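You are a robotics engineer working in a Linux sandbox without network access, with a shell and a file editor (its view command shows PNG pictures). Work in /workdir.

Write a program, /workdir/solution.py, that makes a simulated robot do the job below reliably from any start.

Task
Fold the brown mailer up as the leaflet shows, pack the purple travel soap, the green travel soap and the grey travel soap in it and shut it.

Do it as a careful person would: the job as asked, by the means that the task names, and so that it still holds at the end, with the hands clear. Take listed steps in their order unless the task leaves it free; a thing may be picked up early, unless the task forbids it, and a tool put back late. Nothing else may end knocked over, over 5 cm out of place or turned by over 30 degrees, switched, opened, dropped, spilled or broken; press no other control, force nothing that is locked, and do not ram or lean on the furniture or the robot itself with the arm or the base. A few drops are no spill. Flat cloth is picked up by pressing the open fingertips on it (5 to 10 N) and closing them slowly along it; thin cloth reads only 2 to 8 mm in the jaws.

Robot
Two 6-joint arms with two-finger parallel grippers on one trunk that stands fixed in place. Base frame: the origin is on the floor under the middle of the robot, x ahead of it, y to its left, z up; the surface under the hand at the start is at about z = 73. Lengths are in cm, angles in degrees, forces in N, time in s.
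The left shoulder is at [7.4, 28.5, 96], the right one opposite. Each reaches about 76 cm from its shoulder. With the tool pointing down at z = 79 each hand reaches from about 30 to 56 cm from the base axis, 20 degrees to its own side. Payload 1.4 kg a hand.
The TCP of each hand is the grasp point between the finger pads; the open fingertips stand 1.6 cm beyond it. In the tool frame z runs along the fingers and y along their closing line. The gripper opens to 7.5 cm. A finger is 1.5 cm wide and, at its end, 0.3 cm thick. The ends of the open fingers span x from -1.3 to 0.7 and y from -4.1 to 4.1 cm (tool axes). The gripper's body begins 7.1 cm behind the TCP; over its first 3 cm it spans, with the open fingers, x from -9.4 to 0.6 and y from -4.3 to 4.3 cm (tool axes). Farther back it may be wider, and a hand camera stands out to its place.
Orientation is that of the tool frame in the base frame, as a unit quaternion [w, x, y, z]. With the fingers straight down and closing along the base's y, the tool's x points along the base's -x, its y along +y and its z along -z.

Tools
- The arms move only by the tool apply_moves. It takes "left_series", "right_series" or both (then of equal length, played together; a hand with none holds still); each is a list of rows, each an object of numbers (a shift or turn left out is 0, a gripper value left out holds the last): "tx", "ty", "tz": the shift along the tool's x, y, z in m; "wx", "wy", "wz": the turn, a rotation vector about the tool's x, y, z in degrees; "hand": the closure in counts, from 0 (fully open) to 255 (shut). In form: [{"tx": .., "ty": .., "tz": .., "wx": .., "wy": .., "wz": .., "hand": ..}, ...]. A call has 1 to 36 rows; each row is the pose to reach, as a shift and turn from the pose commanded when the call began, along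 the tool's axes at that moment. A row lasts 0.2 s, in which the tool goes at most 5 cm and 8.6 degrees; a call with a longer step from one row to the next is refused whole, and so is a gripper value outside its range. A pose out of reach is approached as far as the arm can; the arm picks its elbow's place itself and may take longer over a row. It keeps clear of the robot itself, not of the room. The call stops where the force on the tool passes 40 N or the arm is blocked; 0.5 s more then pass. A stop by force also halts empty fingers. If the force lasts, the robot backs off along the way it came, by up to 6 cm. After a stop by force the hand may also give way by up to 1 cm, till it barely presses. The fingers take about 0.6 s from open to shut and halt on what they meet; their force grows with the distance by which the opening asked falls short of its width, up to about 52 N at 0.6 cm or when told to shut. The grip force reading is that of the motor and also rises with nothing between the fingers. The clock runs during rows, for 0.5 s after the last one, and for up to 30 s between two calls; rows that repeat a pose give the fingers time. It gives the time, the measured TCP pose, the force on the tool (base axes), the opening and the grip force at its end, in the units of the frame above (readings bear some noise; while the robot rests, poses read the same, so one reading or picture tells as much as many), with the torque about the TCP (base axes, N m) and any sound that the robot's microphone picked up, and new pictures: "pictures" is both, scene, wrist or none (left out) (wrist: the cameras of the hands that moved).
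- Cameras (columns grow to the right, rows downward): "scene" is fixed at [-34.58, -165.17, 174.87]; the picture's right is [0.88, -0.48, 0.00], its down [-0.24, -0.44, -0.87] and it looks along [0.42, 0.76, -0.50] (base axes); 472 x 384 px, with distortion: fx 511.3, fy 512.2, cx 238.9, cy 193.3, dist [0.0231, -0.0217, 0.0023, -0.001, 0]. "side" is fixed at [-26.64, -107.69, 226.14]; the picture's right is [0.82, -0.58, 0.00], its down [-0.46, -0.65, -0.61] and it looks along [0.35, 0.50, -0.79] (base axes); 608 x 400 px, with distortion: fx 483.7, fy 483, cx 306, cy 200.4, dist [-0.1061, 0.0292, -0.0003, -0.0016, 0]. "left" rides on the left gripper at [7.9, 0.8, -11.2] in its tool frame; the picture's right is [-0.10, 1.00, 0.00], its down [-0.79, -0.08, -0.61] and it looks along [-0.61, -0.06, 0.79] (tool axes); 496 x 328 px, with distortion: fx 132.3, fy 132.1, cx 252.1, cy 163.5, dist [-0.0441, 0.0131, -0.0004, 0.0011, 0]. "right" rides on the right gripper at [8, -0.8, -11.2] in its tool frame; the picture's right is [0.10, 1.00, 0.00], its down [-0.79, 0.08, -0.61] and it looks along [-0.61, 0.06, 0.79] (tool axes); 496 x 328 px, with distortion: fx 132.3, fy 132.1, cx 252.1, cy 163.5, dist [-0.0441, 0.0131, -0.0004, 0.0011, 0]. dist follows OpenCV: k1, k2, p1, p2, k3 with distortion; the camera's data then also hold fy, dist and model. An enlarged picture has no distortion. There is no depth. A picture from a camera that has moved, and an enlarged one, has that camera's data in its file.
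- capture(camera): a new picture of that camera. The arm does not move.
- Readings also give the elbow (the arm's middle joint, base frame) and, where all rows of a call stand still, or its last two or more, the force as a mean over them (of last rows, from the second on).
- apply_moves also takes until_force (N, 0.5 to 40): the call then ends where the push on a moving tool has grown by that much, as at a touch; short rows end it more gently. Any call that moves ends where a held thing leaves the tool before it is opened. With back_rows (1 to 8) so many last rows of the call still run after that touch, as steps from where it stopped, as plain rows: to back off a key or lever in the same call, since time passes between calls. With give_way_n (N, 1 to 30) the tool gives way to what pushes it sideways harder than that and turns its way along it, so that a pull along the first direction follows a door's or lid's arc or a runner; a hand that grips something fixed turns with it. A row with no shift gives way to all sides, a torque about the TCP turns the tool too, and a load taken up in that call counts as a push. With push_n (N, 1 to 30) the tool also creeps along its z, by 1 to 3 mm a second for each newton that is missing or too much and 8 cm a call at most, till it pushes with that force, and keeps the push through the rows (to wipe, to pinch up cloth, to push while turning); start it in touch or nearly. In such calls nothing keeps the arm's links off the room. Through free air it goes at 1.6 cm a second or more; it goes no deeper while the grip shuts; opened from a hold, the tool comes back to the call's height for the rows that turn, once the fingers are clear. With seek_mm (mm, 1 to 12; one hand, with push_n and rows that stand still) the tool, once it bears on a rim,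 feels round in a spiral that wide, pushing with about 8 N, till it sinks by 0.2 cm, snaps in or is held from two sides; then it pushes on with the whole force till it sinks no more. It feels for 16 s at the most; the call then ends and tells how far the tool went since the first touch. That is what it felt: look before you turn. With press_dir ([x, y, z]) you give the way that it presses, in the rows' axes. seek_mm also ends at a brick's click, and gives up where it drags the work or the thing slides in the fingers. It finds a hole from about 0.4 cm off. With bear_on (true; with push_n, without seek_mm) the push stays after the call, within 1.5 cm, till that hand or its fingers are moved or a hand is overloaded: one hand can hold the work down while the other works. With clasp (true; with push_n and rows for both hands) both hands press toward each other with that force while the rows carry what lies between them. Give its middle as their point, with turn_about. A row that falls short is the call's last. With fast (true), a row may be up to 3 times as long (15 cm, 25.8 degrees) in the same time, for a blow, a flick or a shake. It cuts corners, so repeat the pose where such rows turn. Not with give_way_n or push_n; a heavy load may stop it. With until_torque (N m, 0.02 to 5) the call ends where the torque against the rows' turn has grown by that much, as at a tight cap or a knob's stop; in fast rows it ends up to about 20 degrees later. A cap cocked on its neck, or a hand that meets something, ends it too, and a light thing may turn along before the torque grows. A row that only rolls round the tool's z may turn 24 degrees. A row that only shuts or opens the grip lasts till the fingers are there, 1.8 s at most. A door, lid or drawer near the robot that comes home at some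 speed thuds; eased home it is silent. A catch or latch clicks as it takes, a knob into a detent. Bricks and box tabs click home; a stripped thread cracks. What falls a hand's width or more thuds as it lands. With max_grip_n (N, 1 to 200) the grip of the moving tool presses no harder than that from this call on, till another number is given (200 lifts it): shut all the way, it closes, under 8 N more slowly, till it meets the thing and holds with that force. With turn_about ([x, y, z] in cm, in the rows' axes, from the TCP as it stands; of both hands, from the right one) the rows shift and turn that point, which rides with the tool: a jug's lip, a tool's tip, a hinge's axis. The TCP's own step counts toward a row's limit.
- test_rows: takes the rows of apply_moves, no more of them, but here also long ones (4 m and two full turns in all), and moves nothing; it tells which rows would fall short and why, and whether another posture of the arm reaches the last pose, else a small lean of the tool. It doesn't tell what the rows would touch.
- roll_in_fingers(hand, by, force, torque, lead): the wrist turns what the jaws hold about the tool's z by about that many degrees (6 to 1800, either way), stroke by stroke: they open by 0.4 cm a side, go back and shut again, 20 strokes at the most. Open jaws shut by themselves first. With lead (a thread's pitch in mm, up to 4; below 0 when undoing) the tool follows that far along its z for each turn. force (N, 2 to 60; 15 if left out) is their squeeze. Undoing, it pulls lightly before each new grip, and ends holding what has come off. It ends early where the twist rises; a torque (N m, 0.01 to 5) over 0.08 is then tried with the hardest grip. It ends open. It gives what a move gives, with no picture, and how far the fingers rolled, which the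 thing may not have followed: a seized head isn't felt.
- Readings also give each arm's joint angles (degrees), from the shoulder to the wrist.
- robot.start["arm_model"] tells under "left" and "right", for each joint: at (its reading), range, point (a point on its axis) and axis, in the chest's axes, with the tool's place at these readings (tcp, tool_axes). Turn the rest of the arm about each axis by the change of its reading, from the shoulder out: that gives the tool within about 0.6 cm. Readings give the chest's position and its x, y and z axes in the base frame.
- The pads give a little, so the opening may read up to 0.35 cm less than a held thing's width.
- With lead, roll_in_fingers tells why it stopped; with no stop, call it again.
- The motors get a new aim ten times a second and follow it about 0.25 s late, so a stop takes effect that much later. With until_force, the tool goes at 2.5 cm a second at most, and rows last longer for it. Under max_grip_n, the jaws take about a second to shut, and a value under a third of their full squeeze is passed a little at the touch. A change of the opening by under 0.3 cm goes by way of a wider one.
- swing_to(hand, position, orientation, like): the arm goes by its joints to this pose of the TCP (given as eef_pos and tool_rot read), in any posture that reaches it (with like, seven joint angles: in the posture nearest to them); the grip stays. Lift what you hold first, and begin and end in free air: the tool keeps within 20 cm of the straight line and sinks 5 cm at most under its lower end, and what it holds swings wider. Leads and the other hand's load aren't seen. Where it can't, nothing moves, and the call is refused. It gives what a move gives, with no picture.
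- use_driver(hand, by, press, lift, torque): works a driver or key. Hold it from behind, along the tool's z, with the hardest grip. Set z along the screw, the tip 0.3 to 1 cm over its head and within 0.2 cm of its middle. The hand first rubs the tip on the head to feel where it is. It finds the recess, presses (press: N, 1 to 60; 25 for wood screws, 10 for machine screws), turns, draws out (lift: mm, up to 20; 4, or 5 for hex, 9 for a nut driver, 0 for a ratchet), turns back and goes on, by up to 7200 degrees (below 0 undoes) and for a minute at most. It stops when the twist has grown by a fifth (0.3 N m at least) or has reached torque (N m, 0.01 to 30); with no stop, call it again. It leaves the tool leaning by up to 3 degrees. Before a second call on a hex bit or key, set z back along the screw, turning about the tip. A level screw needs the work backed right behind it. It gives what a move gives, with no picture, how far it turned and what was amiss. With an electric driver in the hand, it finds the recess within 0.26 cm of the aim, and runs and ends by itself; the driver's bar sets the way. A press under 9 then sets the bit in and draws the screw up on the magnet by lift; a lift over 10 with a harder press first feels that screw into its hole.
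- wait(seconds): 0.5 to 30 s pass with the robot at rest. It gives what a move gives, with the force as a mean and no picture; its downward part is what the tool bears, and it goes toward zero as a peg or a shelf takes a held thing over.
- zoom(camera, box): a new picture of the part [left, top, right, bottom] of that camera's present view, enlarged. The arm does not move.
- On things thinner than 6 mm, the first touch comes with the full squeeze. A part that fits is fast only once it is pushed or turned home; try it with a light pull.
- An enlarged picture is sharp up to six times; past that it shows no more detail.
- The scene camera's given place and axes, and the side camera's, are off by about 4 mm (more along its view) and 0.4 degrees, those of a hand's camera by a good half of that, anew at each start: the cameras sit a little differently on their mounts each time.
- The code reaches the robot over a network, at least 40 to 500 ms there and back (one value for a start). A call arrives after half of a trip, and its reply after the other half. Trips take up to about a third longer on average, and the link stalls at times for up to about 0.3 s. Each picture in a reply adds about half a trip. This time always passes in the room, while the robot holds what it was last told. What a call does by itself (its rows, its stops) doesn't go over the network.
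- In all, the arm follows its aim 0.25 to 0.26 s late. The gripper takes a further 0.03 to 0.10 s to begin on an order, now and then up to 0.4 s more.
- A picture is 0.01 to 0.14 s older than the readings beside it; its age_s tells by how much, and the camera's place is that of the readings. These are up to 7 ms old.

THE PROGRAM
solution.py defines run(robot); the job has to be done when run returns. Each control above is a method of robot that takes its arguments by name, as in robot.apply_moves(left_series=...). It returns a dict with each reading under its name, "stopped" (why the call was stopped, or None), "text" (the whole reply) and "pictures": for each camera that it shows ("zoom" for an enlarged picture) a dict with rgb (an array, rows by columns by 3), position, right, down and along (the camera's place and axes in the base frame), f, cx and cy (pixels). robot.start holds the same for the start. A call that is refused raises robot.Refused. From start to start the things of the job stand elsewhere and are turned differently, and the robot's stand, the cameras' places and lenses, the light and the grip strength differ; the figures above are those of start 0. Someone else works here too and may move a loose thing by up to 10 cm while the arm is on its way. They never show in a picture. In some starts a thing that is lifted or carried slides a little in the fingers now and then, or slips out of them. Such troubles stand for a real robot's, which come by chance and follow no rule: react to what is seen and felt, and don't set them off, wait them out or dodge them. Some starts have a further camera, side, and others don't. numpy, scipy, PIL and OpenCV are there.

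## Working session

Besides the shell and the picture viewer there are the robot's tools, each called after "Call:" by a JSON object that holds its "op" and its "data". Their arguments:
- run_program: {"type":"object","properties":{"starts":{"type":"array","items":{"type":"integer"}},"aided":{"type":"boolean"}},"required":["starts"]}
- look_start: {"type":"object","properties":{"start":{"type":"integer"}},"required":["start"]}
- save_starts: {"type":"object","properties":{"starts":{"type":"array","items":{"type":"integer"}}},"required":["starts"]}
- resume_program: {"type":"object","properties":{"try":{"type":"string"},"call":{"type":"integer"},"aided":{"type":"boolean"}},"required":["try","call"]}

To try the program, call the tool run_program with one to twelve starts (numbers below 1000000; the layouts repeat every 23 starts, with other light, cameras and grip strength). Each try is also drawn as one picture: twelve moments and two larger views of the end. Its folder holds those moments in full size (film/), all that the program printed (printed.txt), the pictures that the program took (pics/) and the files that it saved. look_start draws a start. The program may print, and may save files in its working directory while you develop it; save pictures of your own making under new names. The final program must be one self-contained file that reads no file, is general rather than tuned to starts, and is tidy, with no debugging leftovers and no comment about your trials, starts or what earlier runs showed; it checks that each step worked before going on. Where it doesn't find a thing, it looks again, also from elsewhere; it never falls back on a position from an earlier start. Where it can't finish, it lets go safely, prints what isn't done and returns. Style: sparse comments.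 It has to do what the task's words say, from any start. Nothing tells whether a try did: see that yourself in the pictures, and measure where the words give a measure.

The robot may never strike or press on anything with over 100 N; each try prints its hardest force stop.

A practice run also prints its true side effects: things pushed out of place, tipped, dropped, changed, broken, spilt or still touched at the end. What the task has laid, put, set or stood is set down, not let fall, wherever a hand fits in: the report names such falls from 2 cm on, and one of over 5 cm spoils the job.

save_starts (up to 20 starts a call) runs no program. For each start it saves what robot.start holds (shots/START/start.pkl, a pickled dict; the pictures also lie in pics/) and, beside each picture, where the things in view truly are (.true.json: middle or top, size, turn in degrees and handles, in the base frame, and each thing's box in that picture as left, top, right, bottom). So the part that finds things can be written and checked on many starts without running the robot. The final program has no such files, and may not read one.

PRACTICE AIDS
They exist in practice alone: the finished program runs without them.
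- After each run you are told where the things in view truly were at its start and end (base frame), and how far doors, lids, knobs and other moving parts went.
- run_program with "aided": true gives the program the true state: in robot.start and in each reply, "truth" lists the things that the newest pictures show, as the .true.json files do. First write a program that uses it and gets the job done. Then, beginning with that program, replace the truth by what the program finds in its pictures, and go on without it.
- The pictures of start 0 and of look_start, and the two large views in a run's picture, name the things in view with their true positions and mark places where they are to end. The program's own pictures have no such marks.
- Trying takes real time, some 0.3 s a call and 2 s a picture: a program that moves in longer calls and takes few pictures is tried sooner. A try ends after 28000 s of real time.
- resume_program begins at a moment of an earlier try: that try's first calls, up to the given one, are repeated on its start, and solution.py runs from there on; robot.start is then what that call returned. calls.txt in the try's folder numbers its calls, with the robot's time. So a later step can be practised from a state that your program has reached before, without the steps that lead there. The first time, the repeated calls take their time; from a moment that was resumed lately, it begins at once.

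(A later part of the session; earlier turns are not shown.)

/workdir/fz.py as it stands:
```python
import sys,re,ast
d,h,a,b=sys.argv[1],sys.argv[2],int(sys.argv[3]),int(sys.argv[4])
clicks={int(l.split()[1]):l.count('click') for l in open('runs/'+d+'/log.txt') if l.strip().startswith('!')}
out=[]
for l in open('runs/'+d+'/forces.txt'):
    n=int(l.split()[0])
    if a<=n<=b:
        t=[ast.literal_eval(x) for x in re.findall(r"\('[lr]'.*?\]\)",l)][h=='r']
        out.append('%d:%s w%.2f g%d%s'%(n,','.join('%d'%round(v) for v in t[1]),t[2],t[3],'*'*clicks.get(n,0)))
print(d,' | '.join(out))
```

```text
truly, parts that move: brown mailer left front ear turns from 90 (shut) to 0 (open) degrees: 0 at the start, -16 to 160.1 on the way, 89.5 at the end; brown mailer front wall turns from 90 (shut) to 0 (open) degrees: -0 at the start, -0 to 142.5 on the way, 89.2 at the end; brown mailer right inner wall turns from 90 (shut) to 0 (open) degrees: 0 at the start, 0 to 109.4 on the way, 88.7 at the end; brown mailer right wall top turns from 90 (shut) to 0 (open) degrees: 0 at the start, 0 to 99.5 on the way, 90.7 at the end; brown mailer left outer wall turns from 90 (shut) to 0 (open) degrees: 0 at the start, 0 to 90.3 on the way, 89.6 at the end; brown mailer right lid wing turns from 90 (shut) to 0 (open) degrees: 0 at the start, 0 to 168 on the way, 90.4 at the end; brown mailer right back ear turns from 90 (shut) to 0 (open) degrees: 0 at the start, -12.6 to 148.5 on the way, 89.5 at the end; brown mailer left wall top turns from 90 (shut) to 0 (open) degrees: 0 at the start, -0.1 to 90.6 on the way, 88.9 at the end

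start 55: the program ran to its end; ended at 909 s after 509 calls; force stops 0; side effects: none; picture: runs/104_start55/film.png
truly, at the start (base frame, cm): brown mailer middle [40.8, -7.6, 73.1], turned -79.0 degrees; travel soap middle [39.0, 35.2, 73.9], turned 40.0 degrees; brown mailer inside top [41.2, -7.5, 73.3], turned -79.0 degrees; travel soap middle [69.3, 23.9, 73.9], turned 89.0 degrees; travel soap middle [38.2, -40.2, 73.9], turned -176.0 degrees; brown mailer front wall middle [32.0, -9.3, 73.1], turned to -0.0 degrees (shut 90.0, open 0.0); brown mailer right front ear middle [34.5, -21.5, 73.1], turned to -0.0 degrees (shut 90.0, open 0.0); brown mailer left inner wall middle [36.6, 13.9, 73.1], turned to 0.0 degrees (shut 90.0, open 0.0); brown mailer left wall top middle [37.3, 10.1, 73.1], turned to 0.0 degrees (shut 90.0, open 0.0); brown mailer left outer wall middle [38.1, 6.2, 73.1], turned to -0.0 degrees (shut 90.0, open 0.0); brown mailer left front ear middle [29.7, 2.9, 73.1], turned to -0.0 degrees (shut 90.0, open 0.0); brown mailer right outer wall middle [43.6, -21.3, 73.1], turned to -0.0 degrees (shut 90.0, open 0.0); brown mailer right wall top middle [44.4, -25.2, 73.1], turned to 0.0 degrees (shut 90.0, open 0.0); brown mailer back wall middle [49.7, -5.8, 73.1], turned to -0.0 degrees (shut 90.0, open 0.0); brown mailer left back ear middle [47.2, 6.3, 73.1], turned to 0.0 degrees (shut 90.0, open 0.0); brown mailer right back ear middle [52.0, -18.0, 73.1], turned to 0.0 degrees (shut 90.0, open 0.0)
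truly, at the end (base frame, cm): brown mailer middle [39.3, 0.1, 73.1], turned -93.0 degrees; travel soap middle [39.6, -0.1, 74.2], turned -94.0 degrees; brown mailer inside top [39.7, 0.0, 73.3], turned -93.0 degrees; travel soap middle [39.6, 0.0, 76.0], turned 86.0 degrees; travel soap middle [39.9, 0.3, 77.8], turned -93.0 degrees; brown mailer left wall top middle [39.9, 10.1, 80.5], turned to 89.9 degrees (shut 90.0, open 0.0); brown mailer right wall top middle [38.8, -10.0, 80.5], turned to 90.0 degrees (shut 90.0, open 0.0); brown mailer left front ear middle [36.9, 10.2, 76.7], turned to 89.5 degrees (shut 90.0, open 0.0); brown mailer left outer wall middle [39.9, 10.4, 76.8], turned to 89.6 degrees (shut 90.0, open 0.0); brown mailer left inner wall middle [39.9, 9.7, 76.9], turned to 89.5 degrees (shut 90.0, open 0.0); brown mailer left lid wing middle [40.1, 9.3, 77.5], turned to 89.2 degrees (shut 90.0, open 0.0); brown mailer right front ear middle [35.7, -9.8, 76.7], turned to 89.5 degrees (shut 90.0, open 0.0); brown mailer right outer wall middle [38.7, -10.3, 76.8], turned to 89.6 degrees (shut 90.0, open 0.0); brown mailer right lid wing middle [39.0, -9.2, 77.5], turned to 89.2 degrees (shut 90.0, open 0.0); brown mailer left back ear middle [42.8, 9.9, 76.6], turned to 89.5 degrees (shut 90.0, open 0.0); brown mailer right inner wall middle [38.8, -9.6, 76.9], turned to 89.4 degrees (shut 90.0, open 0.0)
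truly, parts that move: brown mailer front wall turns from 90 (shut) to 0 (open) degrees: -0 at the start, -0 to 143.6 on the way, 89.2 at the end; brown mailer right front ear turns from 90 (shut) to 0 (open) degrees: -0 at the start, -19.2 to 146.5 on the way, 89.5 at the end; brown mailer left inner wall turns from 90 (shut) to 0 (open) degrees: 0 at the start, -0.1 to 111.1 on the way, 89.5 at the end; brown mailer left wall top turns from 90 (shut) to 0 (open) degrees: 0 at the start, 0 to 91.4 on the way, 89.9 at the end; brown mailer left outer wall turns from 90 (shut) to 0 (open) degrees: -0 at the start, -0.2 to 90.3 on the way, 89.6 at the end; brown mailer left front ear turns from 90 (shut) to 0 (open) degrees: -0 at the start, -19.2 to 155.9 on the way, 89.5 at the end; brown mailer right outer wall turns from 90 (shut) to 0 (open) degrees: -0 at the start, -0 to 90.3 on the way, 89.6 at the end; brown mailer right wall top turns from 90 (shut) to 0 (open) degrees: 0 at the start, -0.1 to 99.5 on the way, 90 at the end

start 63: the program ran to its end; ended at 989 s after 569 calls; force stops 0; side effects: none; picture: runs/104_start63/film.png
truly, at the start (base frame, cm): brown mailer middle [47.9, 0.3, 73.1], turned -143.0 degrees; travel soap middle [33.1, 22.8, 73.9], turned 75.0 degrees; brown mailer inside top [48.2, 0.0, 73.3], turned -143.0 degrees; travel soap middle [54.8, 52.7, 73.9], turned 72.0 degrees; travel soap middle [31.3, -34.9, 73.9], turned -179.0 degrees; brown mailer right inner wall middle [30.4, -12.8, 73.1], turned to 0.0 degrees (shut 90.0, open 0.0); brown mailer right wall top middle [33.6, -10.5, 73.1], turned to 0.0 degrees (shut 90.0, open 0.0); brown mailer right front ear middle [32.7, 0.0, 73.1], turned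 to -0.0 degrees (shut 90.0, open 0.0); brown mailer right outer wall middle [36.8, -8.1, 73.1], turned to -0.0 degrees (shut 90.0, open 0.0); brown mailer front wall middle [42.5, 7.5, 73.1], turned to -0.0 degrees (shut 90.0, open 0.0); brown mailer right back ear middle [43.4, -14.2, 73.1], turned to 0.0 degrees (shut 90.0, open 0.0); brown mailer left front ear middle [52.5, 14.9, 73.1], turned to -0.0 degrees (shut 90.0, open 0.0); brown mailer right lid wing middle [49.2, -21.1, 73.1], turned to 0.0 degrees (shut 90.0, open 0.0); brown mailer back wall middle [53.4, -6.9, 73.1], turned to -0.0 degrees (shut 90.0, open 0.0); brown mailer left outer wall middle [59.1, 8.7, 73.1], turned to -0.0 degrees (shut 90.0, open 0.0); brown mailer left wall top middle [62.3, 11.1, 73.1], turned to 0.0 degrees (shut 90.0, open 0.0)
truly, at the end (base frame, cm): brown mailer middle [39.7, 0.2, 73.1], turned -91.0 degrees; travel soap middle [39.9, -0.1, 74.2], turned -91.0 degrees; brown mailer inside top [40.1, 0.2, 73.3], turned -91.0 degrees; travel soap middle [40.1, 0.1, 76.0], turned -90.0 degrees; travel soap middle [40.2, 0.3, 77.8], turned -92.0 degrees; brown mailer left wall top middle [40.0, 10.2, 80.5], turned to 88.9 degrees (shut 90.0, open 0.0); brown mailer right wall top middle [39.5, -9.8, 80.5], turned to 88.8 degrees (shut 90.0, open 0.0); brown mailer left front ear middle [36.9, 10.3, 76.7], turned to 89.5 degrees (shut 90.0, open 0.0); brown mailer left outer wall middle [40.0, 10.5, 76.8], turned to 89.6 degrees (shut 90.0, open 0.0); brown mailer left inner wall middle [40.0, 9.8, 76.9], turned to 90.5 degrees (shut 90.0, open 0.0); brown mailer left lid wing middle [40.2, 9.2, 77.5], turned to 93.8 degrees (shut 90.0, open 0.0); brown mailer right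 front ear middle [36.5, -9.8, 76.7], turned to 89.5 degrees (shut 90.0, open 0.0); brown mailer right outer wall middle [39.5, -10.2, 76.8], turned to 89.6 degrees (shut 90.0, open 0.0); brown mailer left back ear middle [42.9, 10.1, 76.6], turned to 89.5 degrees (shut 90.0, open 0.0); brown mailer right inner wall middle [39.5, -9.5, 76.9], turned to 90.6 degrees (shut 90.0, open 0.0); brown mailer right lid wing middle [39.8, -9.1, 77.5], turned to 89.2 degrees (shut 90.0, open 0.0)
truly, parts that move: brown mailer right inner wall turns from 90 (shut) to 0 (open) degrees: 0 at the start, 0 to 108.2 on the way, 90.6 at the end; brown mailer right wall top turns from 90 (shut) to 0 (open) degrees: 0 at the start, 0 to 90.2 on the way, 88.8 at the end; brown mailer right front ear turns from 90 (shut) to 0 (open) degrees: -0 at the start, -17.8 to 160.7 on the way, 89.5 at the end; brown mailer right outer wall turns from 90 (shut) to 0 (open) degrees: -0 at the start, -0 to 90.4 on the way, 89.6 at the end; brown mailer front wall turns from 90 (shut) to 0 (open) degrees: -0 at the start, -0 to 143.1 on the way, 89.2 at the end; brown mailer right back ear turns from 90 (shut) to 0 (open) degrees: 0 at the start, -6.9 to 144.7 on the way, 89.5 at the end; brown mailer left front ear turns from 90 (shut) to 0 (open) degrees: -0 at the start, -17.8 to 159.4 on the way, 89.5 at the end; brown mailer right lid wing turns from 90 (shut) to 0 (open) degrees: 0 at the start, -1.6 to 166.2 on the way, 89.2 at the end

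start 64: the program ran to its end; ended at 1077 s after 644 calls; force stops 0; side effects: none; picture: runs/104_start64/film.png
truly, at the start (base frame, cm): brown mailer middle [50.0, 2.0, 73.1], turned 107.0 degrees; travel soap middle [45.3, 42.8, 73.9], turned 87.0 degrees; brown mailer inside top [49.6, 1.8, 73.3], turned 107.0 degrees; travel soap middle [60.7, 40.2, 73.9], turned -22.0 degrees; travel soap middle [53.9, -37.7, 73.9], turned 40.0 degrees; brown mailer right inner wall middle [43.6, 22.9, 73.1], turned to 0.0 degrees (shut 90.0, open 0.0); brown mailer right back ear middle [37.9, 11.2, 73.1], turned to 0.0 degrees (shut 90.0, open 0.0); brown mailer right wall top middle [44.7, 19.2, 73.1], turned to 0.0 degrees (shut 90.0, open 0.0); brown mailer right lid wing middle [29.4, 8.1, 73.1], turned to 0.0 degrees (shut 90.0, open 0.0); brown mailer right outer wall middle [45.9, 15.3, 73.1], turned to -0.0 degrees (shut 90.0, open 0.0); brown mailer tuck flap middle [24.7, -5.8, 73.1], turned to -0.0 degrees (shut 90.0, open 0.0); brown mailer lid middle [32.9, -3.3, 73.1], turned to -0.0 degrees (shut 90.0, open 0.0); brown mailer left lid wing middle [36.4, -14.7, 73.1], turned to 0.0 degrees (shut 90.0, open 0.0); brown mailer back wall middle [41.4, -0.7, 73.1], turned to -0.0 degrees (shut 90.0, open 0.0); brown mailer right front ear middle [54.9, 16.4, 73.1], turned to -0.0 degrees (shut 90.0, open 0.0); brown mailer left back ear middle [45.2, -12.5, 73.1], turned to 0.0 degrees (shut 90.0, open 0.0)
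truly, at the end (base frame, cm): brown mailer middle [39.7, 1.0, 73.1], turned -90.0 degrees; travel soap middle [39.8, 0.9, 74.2], turned -91.0 degrees; brown mailer inside top [40.1, 1.0, 73.3], turned -90.0 degrees; travel soap middle [39.7, 0.5, 76.0], turned -92.0 degrees; travel soap middle [40.3, 1.0, 77.8], turned 89.0 degrees; brown mailer left wall top middle [39.8, 11.0, 80.5], turned to 85.2 degrees (shut 90.0, open 0.0); brown mailer right wall top middle [39.6, -9.0, 80.5], turned to 88.0 degrees (shut 90.0, open 0.0); brown mailer left front ear middle [36.8, 11.0, 76.7], turned to 89.5 degrees (shut 90.0, open 0.0); brown mailer left outer wall middle [39.8, 11.3, 76.8], turned to 89.6 degrees (shut 90.0, open 0.0); brown mailer right front ear middle [36.6, -9.0, 76.7], turned to 89.5 degrees (shut 90.0, open 0.0); brown mailer right outer wall middle [39.6, -9.4, 76.8], turned to 89.6 degrees (shut 90.0, open 0.0); brown mailer left inner wall middle [39.8, 10.6, 76.9], turned to 94.2 degrees (shut 90.0, open 0.0); brown mailer left lid wing middle [40.1, 10.0, 77.5], turned to 94.8 degrees (shut 90.0, open 0.0); brown mailer right inner wall middle [39.6, -8.6, 76.9], turned to 91.4 degrees (shut 90.0, open 0.0); brown mailer right lid wing middle [39.9, -8.2, 77.5], turned to 89.2 degrees (shut 90.0, open 0.0); brown mailer left back ear middle [42.7, 11.0, 76.6], turned to 89.5 degrees (shut 90.0, open 0.0)
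truly, parts that move: brown mailer right inner wall turns from 90 (shut) to 0 (open) degrees: 0 at the start, -0.1 to 110.1 on the way, 91.4 at the end; brown mailer right back ear turns from 90 (shut) to 0 (open) degrees: 0 at the start, -9.5 to 147.9 on the way, 89.4 at the end; brown mailer right wall top turns from 90 (shut) to 0 (open) degrees: 0 at the start, 0 to 89.5 on the way, 88 at the end; brown mailer right lid wing turns from 90 (shut) to 0 (open) degrees: 0 at the start, -1.6 to 167.8 on the way, 89.2 at the end; brown mailer right outer wall turns from 90 (shut) to 0 (open) degrees: -0 at the start, -0 to 90.3 on the way, 89.6 at the end; brown mailer tuck flap turns from 90 (shut) to 0 (open) degrees: -0 at the start, -4.8 to 115.1 on the way, 87.6 at the end; brown mailer lid turns from 90 (shut) to 0 (open) degrees: -0 at the start, -19.6 to 92 on the way, 92 at the end; brown mailer left lid wing turns from 90 (shut) to 0 (open) degrees: 0 at the start, -3.5 to 170.5 on the way, 94.8 at the end

start 65: the program ran to its end; ended at 1091 s after 518 calls; force stops 0; side effects: none; picture: runs/104_start65/film.png
truly, at the start (base frame, cm): brown mailer middle [51.5, -10.0, 73.1], turned 60.0 degrees; travel soap middle [43.5, 33.2, 73.9], turned 54.0 degrees; brown mailer inside top [51.2, -9.8, 73.3], turned 60.0 degrees; travel soap middle [70.5, 32.4, 73.9], turned 46.0 degrees; travel soap middle [44.1, -59.2, 73.9], turned -77.0 degrees; brown mailer left lid wing middle [30.1, -11.5, 73.1], turned to 0.0 degrees (shut 90.0, open 0.0); brown mailer left back ear middle [37.6, -16.4, 73.1], turned to 0.0 degrees (shut 90.0, open 0.0); brown mailer tuck flap middle [28.5, 3.1, 73.1], turned to -0.0 degrees (shut 90.0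, open 0.0); brown mailer lid middle [35.9, -1.1, 73.1], turned to -0.0 degrees (shut 90.0, open 0.0); brown mailer right lid wing middle [41.8, 9.2, 73.1], turned to 0.0 degrees (shut 90.0, open 0.0); brown mailer left outer wall middle [44.6, -22.2, 73.1], turned to -0.0 degrees (shut 90.0, open 0.0); brown mailer left wall top middle [42.6, -25.6, 73.1], turned to 0.0 degrees (shut 90.0, open 0.0); brown mailer back wall middle [43.6, -5.5, 73.1], turned to -0.0 degrees (shut 90.0, open 0.0); brown mailer left inner wall middle [40.7, -29.0, 73.1], turned to 0.0 degrees (shut 90.0, open 0.0); brown mailer right back ear middle [49.9, 5.2, 73.1], turned to 0.0 degrees (shut 90.0, open 0.0); brown mailer left front ear middle [53.1, -25.2, 73.1], turned to -0.0 degrees (shut 90.0, open 0.0)
truly, at the end (base frame, cm): brown mailer middle [41.4, 0.4, 73.1], turned -93.0 degrees; travel soap middle [41.6, -0.3, 74.2], turned -83.0 degrees; brown mailer inside top [41.8, 0.4, 73.3], turned -93.0 degrees; travel soap middle [41.1, -0.2, 76.0], turned -89.0 degrees; travel soap middle [40.6, -0.2, 77.8], turned 90.0 degrees; brown mailer left wall top middle [41.9, 10.4, 80.5], turned to 90.0 degrees (shut 90.0, open 0.0); brown mailer left front ear middle [38.9, 10.6, 76.7], turned to 89.5 degrees (shut 90.0, open 0.0); brown mailer left outer wall middle [41.9, 10.7, 76.8], turned to 89.6 degrees (shut 90.0, open 0.0); brown mailer right wall top middle [40.9, -9.6, 80.5], turned to 89.6 degrees (shut 90.0, open 0.0); brown mailer left inner wall middle [41.9, 10.0, 76.9], turned to 89.4 degrees (shut 90.0, open 0.0); brown mailer left lid wing middle [42.1, 9.6, 77.5], turned to 89.2 degrees (shut 90.0, open 0.0); brown mailer left back ear middle [44.8, 10.3, 76.6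], turned to 89.5 degrees (shut 90.0, open 0.0); brown mailer right front ear middle [37.9, -9.4, 76.7], turned to 89.5 degrees (shut 90.0, open 0.0); brown mailer right outer wall middle [40.9, -9.9, 76.8], turned to 89.6 degrees (shut 90.0, open 0.0); brown mailer right inner wall middle [40.9, -9.2, 76.9], turned to 89.8 degrees (shut 90.0, open 0.0); brown mailer right lid wing middle [41.2, -8.8, 77.5], turned to 90.0 degrees (shut 90.0, open 0.0)
truly, parts that move: brown mailer left lid wing turns from 90 (shut) to 0 (open) degrees: 0 at the start, 0 to 169.8 on the way, 89.2 at the end; brown mailer left back ear turns from 90 (shut) to 0 (open) degrees: 0 at the start, -6 to 158.7 on the way, 89.5 at the end; brown mailer tuck flap turns from 90 (shut) to 0 (open) degrees: -0 at the start, -5.6 to 128.4 on the way, 87.9 at the end; brown mailer lid turns from 90 (shut) to 0 (open) degrees: -0 at the start, -19.2 to 91.7 on the way, 91.7 at the end; brown mailer right lid wing turns from 90 (shut) to 0 (open) degrees: 0 at the start, 0 to 165.4 on the way, 90 at the end; brown mailer left outer wall turns from 90 (shut) to 0 (open) degrees: -0 at the start, -0.3 to 90.4 on the way, 89.6 at the end; brown mailer left wall top turns from 90 (shut) to 0 (open) degrees: 0 at the start, 0 to 91.5 on the way, 90 at the end; brown mailer back wall turns from 90 (shut) to 0 (open) degrees: -0 at the start, -0.6 to 138 on the way, 90.8 at the end

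start 66: the program ran to its end; ended at 1032 s after 606 calls; force stops 0; side effects: none; picture: runs/104_start66/film.png
truly, at the start (base frame, cm): brown mailer middle [37.2, 8.3, 73.1], turned -112.0 degrees; travel soap middle [33.3, 41.9, 73.9], turned -38.0 degrees; brown mailer inside top [37.5, 8.2, 73.3], turned -112.0 degrees; travel soap middle [54.0, 49.4, 73.9], turned 132.0 degrees; travel soap middle [40.3, -29.1, 73.9], turned 109.0 degrees; brown mailer right front ear middle [24.2, 0.2, 73.1], turned to -0.0 degrees (shut 90.0, open 0.0); brown mailer right outer wall middle [31.8, -4.6, 73.1], turned to -0.0 degrees (shut 90.0, open 0.0); brown mailer right wall top middle [30.3, -8.3, 73.1], turned to 0.0 degrees (shut 90.0, open 0.0); brown mailer right inner wall middle [28.8, -11.9, 73.1], turned to 0.0 degrees (shut 90.0, open 0.0); brown mailer front wall middle [28.8, 11.7, 73.1], turned to -0.0 degrees (shut 90.0, open 0.0); brown mailer right back ear middle [40.7, -6.5, 73.1], turned to 0.0 degrees (shut 90.0, open 0.0); brown mailer back wall middle [45.5, 4.9, 73.1], turned to -0.0 degrees (shut 90.0, open 0.0); brown mailer left front ear middle [33.6, 23.2, 73.1], turned to -0.0 degrees (shut 90.0, open 0.0); brown mailer right lid wing middle [49.2, -9.5, 73.1], turned to 0.0 degrees (shut 90.0, open 0.0); brown mailer left outer wall middle [42.5, 21.3, 73.1], turned to -0.0 degrees (shut 90.0, open 0.0); brown mailer left wall top middle [44.0, 25.0, 73.1], turned to 0.0 degrees (shut 90.0, open 0.0)
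truly, at the end (base frame, cm): brown mailer middle [40.4, 1.1, 73.1], turned -90.0 degrees; travel soap middle [40.4, 0.7, 74.2], turned -89.0 degrees; brown mailer inside top [40.8, 1.1, 73.3], turned -90.0 degrees; travel soap middle [40.6, 0.4, 76.0], turned 91.0 degrees; travel soap middle [40.7, 1.5, 77.8], turned -91.0 degrees; brown mailer left wall top middle [40.4, 11.1, 80.5], turned to 80.3 degrees (shut 90.0, open 0.0); brown mailer right wall top middle [40.3, -9.0, 80.5], turned to 86.9 degrees (shut 90.0, open 0.0); brown mailer left front ear middle [37.4, 11.1, 76.7], turned to 89.5 degrees (shut 90.0, open 0.0); brown mailer left outer wall middle [40.4, 11.4, 76.8], turned to 89.7 degrees (shut 90.0, open 0.0); brown mailer right front ear middle [37.3, -8.9, 76.7], turned to 89.5 degrees (shut 90.0, open 0.0); brown mailer right outer wall middle [40.3, -9.3, 76.8], turned to 89.6 degrees (shut 90.0, open 0.0); brown mailer left inner wall middle [40.4, 10.7, 77.0], turned to 99.1 degrees (shut 90.0, open 0.0); brown mailer left lid wing middle [40.7, 10.3, 77.5], turned to 89.2 degrees (shut 90.0, open 0.0); brown mailer right inner wall middle [40.4, -8.6, 76.9], turned to 92.5 degrees (shut 90.0, open 0.0); brown mailer right lid wing middle [40.6, -8.2, 77.5], turned to 89.5 degrees (shut 90.0, open 0.0); brown mailer left back ear middle [43.4, 11.1, 76.6], turned to 89.5 degrees (shut 90.0, open 0.0)
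truly, parts that move: brown mailer right front ear turns from 90 (shut) to 0 (open) degrees: -0 at the start, -12.3 to 150 on the way, 89.5 at the end; brown mailer right outer wall turns from 90 (shut) to 0 (open) degrees: -0 at the start, -0 to 90.3 on the way, 89.6 at the end; brown mailer right wall top turns from 90 (shut) to 0 (open) degrees: 0 at the start, -0.1 to 88.4 on the way, 86.9 at the end; brown mailer right inner wall turns from 90 (shut) to 0 (open) degrees: 0 at the start, -0.1 to 110 on the way, 92.5 at the end; brown mailer front wall turns from 90 (shut) to 0 (open) degrees: -0 at the start, -0 to 141.1 on the way, 89.2 at the end; brown mailer right back ear turns from 90 (shut) to 0 (open) degrees: 0 at the start, -6.6 to 144.9 on the way, 89.5 at the end; brown mailer back wall turns from 90 (shut) to 0 (open) degrees: -0 at the start, -0.5 to 138.3 on the way, 90.7 at the end; brown mailer left front ear turns from 90 (shut) to 0 (open) degrees: -0 at the start, -12.3 to 166.8 on the way, 89.5 at the end

start 67: the program ran to its end; ended at 1096 s after 630 calls; force stops 0; side effects: none; picture: runs/104_start67/film.png
truly, at the start (base frame, cm): brown mailer middle [51.0, -18.3, 73.1], turned 60.0 degrees; travel soap middle [30.8, 16.0, 73.9], turned 2.0 degrees; brown mailer inside top [50.7, -18.1, 73.3], turned 60.0 degrees; travel soap middle [43.7, 22.2, 73.9], turned 20.0 degrees; travel soap middle [32.6, -41.5, 73.9], turned 131.0 degrees; brown mailer left wall top middle [42.2, -34.0, 73.1], turned to 0.0 degrees (shut 90.0, open 0.0); brown mailer left outer wall middle [44.1, -30.5, 73.1], turned to -0.0 degrees (shut 90.0, open 0.0); brown mailer left back ear middle [37.2, -24.7, 73.1], turned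 to 0.0 degrees (shut 90.0, open 0.0); brown mailer left inner wall middle [40.2, -37.4, 73.1], turned to 0.0 degrees (shut 90.0, open 0.0); brown mailer left lid wing middle [29.6, -19.9, 73.1], turned to 0.0 degrees (shut 90.0, open 0.0); brown mailer left front ear middle [52.7, -33.5, 73.1], turned to -0.0 degrees (shut 90.0, open 0.0); brown mailer tuck flap middle [28.0, -5.3, 73.1], turned to -0.0 degrees (shut 90.0, open 0.0); brown mailer back wall middle [43.2, -13.9, 73.1], turned to -0.0 degrees (shut 90.0, open 0.0); brown mailer right lid wing middle [41.4, 0.8, 73.1], turned to 0.0 degrees (shut 90.0, open 0.0); brown mailer lid middle [35.4, -9.5, 73.1], turned to -0.0 degrees (shut 90.0, open 0.0); brown mailer front wall middle [58.9, -22.8, 73.1], turned to -0.0 degrees (shut 90.0, open 0.0)
truly, at the end (base frame, cm): brown mailer middle [39.9, 0.5, 73.1], turned -92.0 degrees; travel soap middle [40.6, 0.3, 76.0], turned -95.0 degrees; brown mailer inside top [40.3, 0.4, 73.3], turned -92.0 degrees; travel soap middle [40.6, 0.3, 74.2], turned -92.0 degrees; travel soap middle [40.3, 0.3, 77.8], turned -93.0 degrees; brown mailer left wall top middle [40.4, 10.5, 80.5], turned to 80.2 degrees (shut 90.0, open 0.0); brown mailer right wall top middle [39.5, -9.6, 80.5], turned to 87.0 degrees (shut 90.0, open 0.0); brown mailer left front ear middle [37.3, 10.6, 76.7], turned to 89.5 degrees (shut 90.0, open 0.0); brown mailer left outer wall middle [40.4, 10.8, 76.8], turned to 89.7 degrees (shut 90.0, open 0.0); brown mailer left inner wall middle [40.4, 10.1, 77.0], turned to 99.1 degrees (shut 90.0, open 0.0); brown mailer left lid wing middle [40.6, 9.7, 77.5], turned to 89.2 degrees (shut 90.0, open 0.0); brown mailer right front ear middle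 [36.5, -9.4, 76.7], turned to 89.5 degrees (shut 90.0, open 0.0); brown mailer right outer wall middle [39.5, -9.9, 76.8], turned to 89.6 degrees (shut 90.0, open 0.0); brown mailer right inner wall middle [39.5, -9.2, 76.9], turned to 92.4 degrees (shut 90.0, open 0.0); brown mailer right lid wing middle [39.8, -8.7, 77.5], turned to 91.7 degrees (shut 90.0, open 0.0); brown mailer left back ear middle [43.3, 10.3, 76.6], turned to 89.5 degrees (shut 90.0, open 0.0)
truly, parts that move: brown mailer left wall top turns from 90 (shut) to 0 (open) degrees: 0 at the start, 0 to 80.8 on the way, 80.2 at the end; brown mailer left outer wall turns from 90 (shut) to 0 (open) degrees: -0 at the start, -0.3 to 90.3 on the way, 89.7 at the end; brown mailer left back ear turns from 90 (shut) to 0 (open) degrees: 0 at the start, -10.6 to 153.8 on the way, 89.5 at the end; brown mailer left inner wall turns from 90 (shut) to 0 (open) degrees: 0 at the start, 0 to 114.5 on the way, 99.1 at the end; brown mailer left lid wing turns from 90 (shut) to 0 (open) degrees: 0 at the start, -1.9 to 169.9 on the way, 89.2 at the end; brown mailer left front ear turns from 90 (shut) to 0 (open) degrees: -0 at the start, -15.1 to 158.1 on the way, 89.5 at the end; brown mailer tuck flap turns from 90 (shut) to 0 (open) degrees: -0 at the start, -4.8 to 129.4 on the way, 88.1 at the end; brown mailer back wall turns from 90 (shut) to 0 (open) degrees: -0 at the start, -0.5 to 140.3 on the way, 91 at the end

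start 68: the program ran to its end; ended at 1091 s after 581 calls; force stops 0; side effects: none; picture: runs/104_start68/film.png
truly, at the start (base frame, cm): brown mailer middle [34.9, -7.8, 73.1], turned -154.0 degrees; travel soap middle [32.5, 23.6, 73.9], turned -159.0 degrees; brown mailer inside top [35.1, -8.2, 73.3], turned -154.0 degrees; travel soap middle [54.9, 36.5, 73.9], turned 106.0 degrees; travel soap middle [29.1, -41.1, 73.9], turned 120.0 degrees; brown mailer back wall middle [38.9, -15.9, 73.1], turned to -0.0 degrees (shut 90.0, open 0.0); brown mailer right back ear middle [27.8, -21.3, 73.1], turned to 0.0 degrees (shut 90.0, open 0.0); brown mailer lid middle [42.9, -23.9, 73.1], turned to -0.0 degrees (shut 90.0, open 0.0); brown mailer right lid wing middle [32.2, -29.1, 73.1], turned to 0.0 degrees (shut 90.0, open 0.0); brown mailer right outer wall middle [22.4, -14.0, 73.1], turned to -0.0 degrees (shut 90.0, open 0.0); brown mailer left front ear middle [42.1, 5.7, 73.1], turned to -0.0 degrees (shut 90.0, open 0.0); brown mailer right wall top middle [18.8, -15.7, 73.1], turned to -0.0 degrees (shut 90.0, open 0.0); brown mailer tuck flap middle [46.6, -31.6, 73.1], turned to -0.0 degrees (shut 90.0, open 0.0); brown mailer left back ear middle [50.0, -10.3, 73.1], turned to 0.0 degrees (shut 90.0, open 0.0); brown mailer front wall middle [31.0, 0.3, 73.1], turned to -0.0 degrees (shut 90.0, open 0.0); brown mailer left lid wing middle [53.5, -18.6, 73.1], turned to 0.0 degrees (shut 90.0, open 0.0)
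truly, at the end (base frame, cm): brown mailer middle [39.5, 0.3, 73.1], turned -93.0 degrees; travel soap middle [39.9, -0.2, 74.2], turned 88.0 degrees; brown mailer inside top [39.9, 0.3, 73.3], turned -93.0 degrees; travel soap middle [40.0, 0.0, 76.0], turned 89.0 degrees; travel soap middle [40.1, 0.2, 77.8], turned -91.0 degrees; brown mailer left wall top middle [40.0, 10.3, 80.5], turned to 87.4 degrees (shut 90.0, open 0.0); brown mailer right wall top middle [39.1, -9.7, 80.5], turned to 88.3 degrees (shut 90.0, open 0.0); brown mailer left front ear middle [37.0, 10.5, 76.7], turned to 89.5 degrees (shut 90.0, open 0.0); brown mailer left outer wall middle [40.1, 10.6, 76.8], turned to 89.6 degrees (shut 90.0, open 0.0); brown mailer left inner wall middle [40.0, 9.9, 76.9], turned to 92.0 degrees (shut 90.0, open 0.0); brown mailer left lid wing middle [40.2, 9.5, 77.5], turned to 89.2 degrees (shut 90.0, open 0.0); brown mailer right front ear middle [36.0, -9.5, 76.7], turned to 89.5 degrees (shut 90.0, open 0.0); brown mailer right outer wall middle [39.0, -10.0, 76.8], turned to 89.6 degrees (shut 90.0, open 0.0); brown mailer left back ear middle [43.0, 10.2, 76.6], turned to 89.5 degrees (shut 90.0, open 0.0); brown mailer right inner wall middle [39.1, -9.3, 76.9], turned to 91.1 degrees (shut 90.0, open 0.0); brown mailer right lid wing middle [39.3, -8.9, 77.5], turned to 89.4 degrees (shut 90.0, open 0.0)
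truly, parts that move: brown mailer back wall turns from 90 (shut) to 0 (open) degrees: -0 at the start, -0.6 to 140.3 on the way, 90.9 at the end; brown mailer right back ear turns from 90 (shut) to 0 (open) degrees: 0 at the start, -10.7 to 134.5 on the way, 89.5 at the end; brown mailer lid turns from 90 (shut) to 0 (open) degrees: -0 at the start, -25.3 to 91.7 on the way, 91.7 at the end; brown mailer right lid wing turns from 90 (shut) to 0 (open) degrees: 0 at the start, -1.6 to 166.4 on the way, 89.4 at the end; brown mailer right outer wall turns from 90 (shut) to 0 (open) degrees: -0 at the start, -0 to 90.3 on the way, 89.6 at the end; brown mailer left front ear turns from 90 (shut) to 0 (open) degrees: -0 at the start, -22.5 to 160.9 on the way, 89.5 at the end; brown mailer right wall top turns from 90 (shut) to 0 (open) degrees: -0 at the start, -0 to 90.5 on the way, 88.3 at the end; brown mailer tuck flap turns from 90 (shut) to 0 (open) degrees: -0 at the start, -4.7 to 130 on the way, 88 at the end
```

```bash
cd /workdir; R=104 ./digest.sh | grep -E "===|^start_front|^lock_sides|^fold_tuck|^shut|^pack|TROUBLE|!|^ \[|^ \{" | sed -E 's/ E[0-9.]+//g; s/\{\} ?//g; s/\[0\.[0-9]+ /[/g; s/(purple|green|grey)\(([0-9.]+)\)/\2/g; s/ (top|inner|ear_b|outer)[LR][0-9\/]+//g' | cut -c1-260; grep -A3 "peak" runs/104_start{48,59,66}/log.txt | grep -oE "(peak|off) .*" | cut -c1-130
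```

```text
=== /workdir/runs/104_start48
start_front@80: [-167 ] [-173 f30]
lock_sides@304: [-92 f80 b89] lost@316 [-94 f81 b90] [-95 f82 b91] click2 [-95 f90 b90] click2 [-95 f87 b90]
pack_soaps@365: 0.7 3.8 1.2 0.7 0.7 0.5 [-94 f88 b88]
   ! 460 apply_moves right hand out of reach, approached as far as the arm can row 1 (row 1 the arm cant take that pose from this posture; short by 0.0 cm and 4.0 degrees)
 [-90 f88 b88 wingL88]
fold_tuck@467: [-92 f88 b87] {t91} {t48} [-92 f91 b85 tuck48]
shut@494: [-92 f88 b90 lid86 tuck87]
=== /workdir/runs/104_start55
start_front@73: [-166 ] [-169 f35]
lock_sides@291: [-92 f82 b89] [-92 f83 b89] [-93 f81 b90] click2 [-93 f90 b89] lost@334 click2 [-94 f86 b89]
pack_soaps@360: 0.5 0.9 0.6 0.8 0.3 [-94 f86 b89]
fold_tuck@459: [-92 f88 b87] {t99} {t54} [-93 f90 b85 tuck54]
shut@485: [-93 f88 b91 lid86 tuck87]
=== /workdir/runs/104_start57
start_front@67: [-170 ] [-170 f37]
   ! 205 apply_moves right hand out of reach, approached as far as the arm can row 1 (row 1 the arm cant take that pose from this posture; short by 0.0 cm and 5.0 degrees)
 [-90 f86 b66]
lock_sides@285: [-92 f80 b89] [-90 f81 b89] [-88 f82 b89] click2 [-88 f90 b89] click2 [-88 f87 b88]
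pack_soaps@345: 0.2 0.4 0.0 0.5 0.6 lost@386 0.1 [-89 f87 b87]
fold_tuck@454: [-92 f88 b88] {t92} {t49} [-92 f92 b86 tuck48]
shut@480: [-92 f88 b90 lid86 tuck87]
=== /workdir/runs/104_start59
start_front@69: [-171 ] [-171 f37]
lock_sides@289: [-93 f82 b90] [-90 f81 b91] [-89 f81 b91] click2 [-89 f90 b90] click2 [-89 f87 b89]
pack_soaps@349: 0.5 0.5 0.3 0.2 0.3 [-89 f87 b89]
fold_tuck@448: [-91 f88 b90] {t92} {t49} [-92 f89 b88 tuck49]
shut@474: [-91 f87 b91 lid86 tuck87]
=== /workdir/runs/104_start63
start_front@59: [-166 ] [-170 f29]
lock_sides@277: [-92 f82 b89] [-91 f82 b89] [-91 f84 b90] [-91 f90 b89] [-90 f91 b82] [-90 f92 b89] click2 [-89 f93 b85] [-89 f93 b87] [-89 f93 b89] [-89 f94 b86] [-89 f90 b85] click2 [-88 f87 b86]
pack_soaps@395: 0.0 0.6 0.4 0.2 0.5 [-88 f88 b86]
fold_tuck@519: [-92 f88 b86] {t100} {t54} [-91 f91 b85 tuck56]
shut@545: [-91 f88 b91 lid86 tuck88]
=== /workdir/runs/104_start64
start_front@88: [-170 ] [-169 ] [-170 ] [-171 f34]
lock_sides@331: [-91 f81 b90] [-87 f80 b90] [-86 f80 b91] [-86 f89 b84] [-85 f86 b83] [-85 f85 b92] [-84 f84 b93] [-84 f90 b83] [-83 f91 b85] [-83 f92 b91] [-83 f92 b86] click2 [-83 f90 b85] click2 [-82 f87 b86]
pack_soaps@471: 0.7 0.7 0.5 0.1 1.1 [-82 f88 b85]
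fold_tuck@594: [-91 f87 b85] {t93} {t50} [-92 f90 b85 tuck49]
shut@620: [-91 f88 b90 lid86 tuck120]
=== /workdir/runs/104_start65
start_front@79: [-169 ] [-174 f30]
lock_sides@298: [-92 f80 b89] [-93 f82 b89] [-93 f83 b90] click2 [-94 f90 b89] click2 [-94 f87 b89]
pack_soaps@358: 0.3 lost@365 0.0
   ! 378 apply_moves the left forearm leant on something, up to 9 N
   ! 437 apply_moves left hand out of reach, approached as far as the arm can row 1 (row 1 the arm cant take that pose from this posture; short by 0.0 cm and 5.0 degrees)
 [-89 f87 b85 wingR90] [-89 f88 b84] [-92 f88 b85 wingL88]
fold_tuck@467: [-92 f88 b84] {t99} {t54} [-92 f90 b85 tuck54]
shut@493: lost@506 [-92 f88 b91 lid86 tuck87]
=== /workdir/runs/104_start66
start_front@59: [-169 ] [-168 ] [-169 ] [-172 f30]
   ! 232 apply_moves right hand out of reach, approached as far as the arm can row 1 (row 1 the arm cant take that pose from this posture; short by 0.0 cm and 5.0 degrees)
 [-89 f84 b65]
lock_sides@312: [-93 f78 b89] lost@324 [-93 f80 b90] [-93 f81 b90] [-93 f90 b85] [-93 f85 b85] [-93 f85 b90] [-93 f84 b83] [-93 f84 b86] [-93 f84 b90] [-93 f84 b84] [-93 f90 b82] [-93 f85 b87] [-92 f84 b84] click2 [-93 f89 b83] click2 [-93 f87 b85]
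pack_soaps@463: 0.2 0.6 0.8 [-93 f88 b85]
   ! 548 apply_moves right hand out of reach, approached as far as the arm can row 1 (row 1 the arm cant take that pose from this posture; short by 0.0 cm and 5.0 degrees)
 [-91 f88 b85 wingL86]
fold_tuck@555: [-91 f88 b85] {t95} {t51} [-91 f89 b84 tuck51]
shut@582: [-91 f88 b90 lid86 tuck87]
=== /workdir/runs/104_start67
start_front@107: [-169 ] [-172 f32]
lock_sides@326: [-92 f81 b89] [-90 f81 b89] [-88 f81 b89] [-88 f90 b83] [-87 f85 b87] [-87 f85 b90] [-86 f84 b84] [-86 f85 b86] [-86 f85 b89] [-85 f84 b83] [-85 f90 b83] [-85 f85 b87] [-84 f85 b83] click2 [-84 f90 b83] click2 [-84 f87 b85]
pack_soaps@484: 0.4 0.3 0.2 0.0 0.2 [-84 f87 b85]
fold_tuck@580: [-91 f88 b85] {t95} {t50} [-92 f89 b84 tuck49]
shut@606: [-92 f88 b90 lid86 tuck87]
=== /workdir/runs/104_start68
start_front@61: [-168 ] [-168 ] [-168 ] [-170 f34]
lock_sides@312: [-92 f77 b89] [-94 f80 b89] [-95 f81 b89] [-95 f89 b84] [-96 f87 b86] [-96 f87 b89] [-96 f86 b84] [-97 f86 b86] [-97 f86 b89] [-96 f86 b85] click2 [-97 f89 b84] lost@413 click2 [-97 f87 b86]
pack_soaps@431: 0.2 0.2 0.4 0.5 0.5 [-97 f88 b86]
fold_tuck@530: [-92 f88 b85] {t96} {t50} [-93 f88 b84 tuck50]
shut@556: lost@568 [-93 f88 b91 lid86 tuck87]
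peak ([40.2, 0.3], -91.0, 0) {'tuck': 91, 'ear_fL': 90, 'topL': 90, 'innerL': 90, 'front': 91, 'wingR': 92, 'outerL': 90, 'lid': -
off ([40.2, 0.4], -91.0, 0) {'ear_fL': 90, 'topL': 90, 'innerL': 90, 'front': 91, 'outerL': 90, 'tuck': 48, 'ear_bL': 89, 'wingL':
peak ([41.3, 0.8], -90.0, 0) {'tuck': 92, 'ear_fL': 90, 'front': 89, 'topL': 89, 'innerL': 90, 'wingR': 90, 'outerL': 90, 'lid': -
off ([41.3, 0.9], -91.0, 0) {'ear_fL': 90, 'front': 90, 'topL': 89, 'innerL': 90, 'outerL': 90, 'tuck': 49, 'ear_bL': 90, 'wingL':
peak ([41.0, 1.1], -91.0, 0) {'tuck': 95, 'ear_fL': 90, 'front': 90, 'topL': 80, 'innerL': 99, 'wingR': 90, 'outerL': 90, 'lid': -
off ([41.0, 1.1], -91.0, 0) {'ear_fL': 90, 'front': 90, 'topL': 80, 'innerL': 99, 'outerL': 90, 'tuck': 51, 'ear_bL': 90, 'back': 
```

```bash
cd /workdir; for s in 55 59 65 63 64 66 67 68; do n=$(grep "next lock_sides" runs/104_start$s/log.txt | awk '{print $4}'); python3 fz.py 104_start$s l $((n+17)) $((n+36)) | sed -E 's/[0-9]+://g'; done; for s in 55 66 67; do n=$(grep "next lock_sides" runs/104_start$s/log.txt | awk '{print $4}'); python3 fz.py 104_start$s r $((n+24)) $((n+36)) | sed -E 's/[0-9]+://g'; done;  grep -A14 "next lock_sides" runs/104_start67/log.txt | cut -c1-170; grep -A14 "next pack_soaps" runs/104_start65/log.txt | cut -c1-170
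```

```text
104_start55 -1,4,1 w1.45 g0 | -1,-1,11 w1.42 g0 | -4,2,13 w0.90 g20 | -3,0,12 w0.90 g19 | -2,0,12 w0.90 g19 | -3,1,12 w0.90 g19 | -2,1,11 w0.87 g19 | -2,1,12 w0.87 g19 | -2,2,11 w0.90 g19 | -3,1,10 w0.90 g20 | -4,1,26 w0.90 g20 | -2,-2,28 w1.39 g0** | -1,-1,10 w1.39 g0 | -2,2,12 w0.90 g29 | -2,-1,12 w0.87 g28 | -2,1,10 w0.87 g28
104_start59 1,1,3 w1.31 g2 | 1,0,8 w1.40 g0 | 0,1,8 w0.88 g21 | 1,1,9 w0.88 g20 | 1,0,9 w0.88 g20 | 0,0,8 w0.88 g20 | 0,0,9 w0.88 g20 | 0,0,9 w0.88 g20 | 0,-1,8 w0.88 g21 | -1,0,8 w0.88 g21 | 2,1,24 w0.88 g21 | 2,1,25 w1.39 g0** | 3,1,5 w1.39 g0 | 0,1,8 w0.88 g26 | 1,1,8 w0.88 g26 | 0,0,8 w0.88 g26
104_start65 -3,0,2 w1.63 g5 | 0,1,11 w1.41 g8 | -2,4,12 w1.10 g13 | 0,0,11 w0.87 g32 | 1,1,10 w0.87 g32 | -1,0,10 w0.87 g32 | 0,1,11 w0.87 g32 | 0,1,10 w0.87 g32 | -1,1,11 w0.87 g31 | -1,1,11 w0.87 g32 | -2,1,25 w0.87 g32 | 1,-2,25 w1.37 g0** | -1,0,10 w1.37 g0 | -2,1,12 w0.87 g31 | -1,1,11 w0.87 g31 | -1,0,11 w0.87 g31
104_start63 1,-1,2 w1.44 g1 | 1,0,8 w1.44 g0 | 0,1,7 w0.86 g39 | 1,0,8 w0.84 g38 | 0,0,9 w0.84 g38 | 1,-1,9 w0.84 g38 | 1,-1,9 w0.84 g38 | 0,0,9 w0.84 g38 | 0,-1,10 w0.84 g38 | 0,-1,8 w0.84 g38 | -1,0,25 w0.86 g39 | 0,0,25 w1.34 g0 | 0,-2,8 w1.34 g0 | 0,0,9 w0.86 g29 | 0,1,8 w0.86 g29 | -1,0,8 w0.86 g29
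104_start64 1,1,2 w1.46 g1 | -1,0,7 w1.44 g0 | -2,1,9 w0.85 g37 | -1,1,9 w0.85 g37 | -2,1,9 w0.85 g37 | -1,0,9 w0.85 g37 | -1,2,9 w0.85 g37 | -2,1,9 w0.85 g37 | -1,1,10 w0.85 g37 | -1,1,9 w0.85 g37 | 2,3,26 w0.85 g37 | 2,2,26 w1.41 g2 | 2,2,9 w1.41 g2 | 2,-2,7 w0.88 g24 | 0,1,8 w0.87 g29 | 0,1,8 w0.87 g29
104_start66 -3,3,7 w0.84 g55 | -1,0,0 w1.18 g2 | 1,1,10 w1.40 g0 | 0,2,10 w0.87 g35 | -1,0,10 w0.84 g35 | -1,0,11 w0.84 g35 | -1,1,10 w0.84 g34 | 0,0,10 w0.84 g34 | 0,0,10 w0.84 g34 | 0,0,9 w0.84 g34 | 0,1,10 w0.84 g34 | -2,1,26 w0.84 g34 | -1,0,27 w1.36 g1 | -1,0,11 w1.36 g0 | -2,1,11 w0.87 g36 | -2,0,10 w0.87 g35 | -1,0,11 w0.87 g36
104_start67 0,2,0 w1.19 g1 | 0,1,7 w1.40 g0 | 0,1,9 w0.88 g22 | 1,1,8 w0.88 g22 | 1,1,9 w0.88 g22 | 0,1,9 w0.88 g21 | 0,0,9 w0.88 g21 | 0,0,9 w0.88 g22 | 0,0,9 w0.88 g22 | 0,-1,9 w0.88 g21 | 5,0,24 w0.88 g22 | 1,0,25 w1.36 g0 | 3,0,9 w1.40 g0 | 2,1,6 w0.88 g35 | 1,1,8 w0.88 g35 | 1,1,8 w0.88 g36
104_start68 -1,0,2 w1.39 g1 | 0,0,10 w1.39 g1 | -2,2,11 w0.87 g36 | -1,2,10 w0.87 g36 | -2,0,11 w0.87 g36 | -2,0,8 w0.87 g36 | -2,1,10 w0.87 g36 | -1,2,10 w0.87 g36 | -1,1,10 w0.87 g36 | -2,2,10 w0.87 g35 | -6,2,28 w0.87 g36 | -2,0,28 w1.36 g0 | -3,0,14 w1.36 g0 | -4,3,13 w0.87 g36 | -4,2,13 w0.87 g36 | -3,1,13 w0.87 g35
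104_start55 0,0,0 w2.99 g0 | -1,0,0 w4.49 g0 | 1,1,0 w4.49 g0 | -1,0,0 w0.26 g58 | 0,-1,0 w0.26 g58 | -1,0,0 w0.23 g57 | -1,-1,0 w0.23 g57** | -2,1,1 w0.23 g58 | 0,-1,0 w0.23 g57 | 0,-2,0 w3.54 g0 | 0,-1,-1 w3.54 g0
104_start66 1,0,1 w3.01 g0 | 1,0,0 w4.50 g0 | 1,0,0 w4.50 g0 | -2,-1,1 w0.25 g56 | -1,0,0 w0.25 g55 | -1,-1,1 w0.25 g55 | -1,-1,0 w0.25 g56 | -2,0,2 w0.25 g56 | -1,-1,1 w0.25 g56 | -1,0,0 w3.53 g0 | 1,0,-1 w3.53 g0
104_start67 0,0,0 w3.01 g0 | 0,1,0 w4.51 g0 | -1,0,1 w4.51 g0 | -1,-1,0 w0.24 g51 | -1,0,1 w0.24 g52 | 0,-1,0 w0.24 g52 | -1,0,-1 w0.24 g52 | -1,-1,0 w0.24 g51 | -1,-2,2 w0.24 g52 | -1,-1,0 w3.53 g0 | -2,-1,-1 w3.53 g0
== next lock_sides 326 t 593.9
  look 331 [41.3 -1.4] -92 true ([41.6, -1.1], -92.0) 0.81 front 81/80 back 89/88 ear_bR 81/90
  look 338 [40.9 -2. ] -90 true ([41.1, -1.9], -90.0) 0.84 front 81/? back 89/? ear_bR 81/93 topL 80/66 innerL 100/108
  look 347 [40.6 -2.1] -88 true ([40.8, -1.8], -89.0) 0.85 front 81/? back 89/? topL 80/68 innerL 100/112
  look 361 [40.5 -2. ] -88 true ([40.9, -1.8], -88.0) 0.84 front 90/89 back 83/82 topL 80/70 innerL 100/110
  look 370 [40.5 -2. ] -87 true ([40.7, -1.9], -88.0) 0.81 front 85/? back 87/? ear_bR 81/91 topL 80/67
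  look 374 [40.5 -2.1] -87 true ([40.7, -1.9], -87.0) 0.81 front 85/? back 90/? ear_bR 81/90 topL 80/67
  look 383 [40.5 -2.4] -86 true ([40.7, -2.2], -87.0) 0.86 front 84/? back 84/? topL 80/70 innerL 100/110
  look 392 [40.4 -2.4] -86 true ([40.6, -2.3], -86.0) 0.85 front 85/? back 86/? ear_bR 81/90 topL 80/67 innerL 100/105
  look 396 [40.4 -2.5] -86 true ([40.6, -2.3], -86.0) 0.84 front 85/? back 89/? ear_bR 81/90 topL 80/66 innerL 100/105
  look 405 [40.4 -2.8] -85 true ([40.6, -2.5], -85.0) 0.85 front 84/? back 83/? topL 80/70 innerL 100/110
  look 419 [40.3 -2.7] -85 true ([40.6, -2.5], -85.0) 0.85 front 90/90 back 83/82 topL 80/70 innerL 100/111
  look 428 [40.4 -2.9] -85 true ([40.6, -2.8], -85.0) 0.84 front 85/? back 87/? ear_bR 81/91 topL 80/67
  look 437 [40.4 -3.2] -84 true ([40.6, -3.0], -84.0) 0.84 front 85/? back 83/82 topL 80/71 innerL 100/110
   ! 448 apply_moves heard: click, click
== next pack_soaps 358 t 735.2
  soap 361 purple off 0.3 [42.3 46.3] 55 true ([44.1, 45.9, 73.9], 54.0)
   ! 365 apply_moves stopped in row 1 (left hand): the held thing left the tool; the commanded pose is now the measured one
  soap 371 purple off 0.0 [42.  46.2] 55 true ([43.6, 45.6, 73.9], 54.0)
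   ! 378 apply_moves the left forearm leant on something, up to 9 N
  soap 383 green off 0.7 [68.9 32.8] 46 true ([70.5, 32.4, 73.9], 46.0)
  soap 387 green off 1.1 [48.1 32.3] 46 true ([49.2, 31.9, 73.9], 46.0)
  soap 390 green off 0.5 [47.6 32.3] 47 true ([49.2, 31.9, 73.9], 46.0)
  soap 404 grey off 0.5 [ 43.8 -59.2] -75 true ([44.1, -59.2, 73.9], -77.0)
  look 415 [42.2 -1. ] -97 true ([43.1, -1.2], -98.0) 0.83 front 87/? back 85/?
# 419 pack_soaps ([43.1, -1.2], -98.0, 0) {}
== next fold_wings 419 t 879.1
  look 425 [42.1  0.2] -92 true ([43.3, -0.1], -93.0) 0.87 front 88/89 back 85/84
   ! 437 apply_moves left hand out of reach, approached as far as the arm can: row 1 (row 1: the arm can't take that pose from this posture; short by 0.0 cm and 5.0 degre
  look 440 [42.  1.] -89 true ([42.9, 0.7], -90.0) 0.88 front 87/? back 85/? wingR 90/90
```

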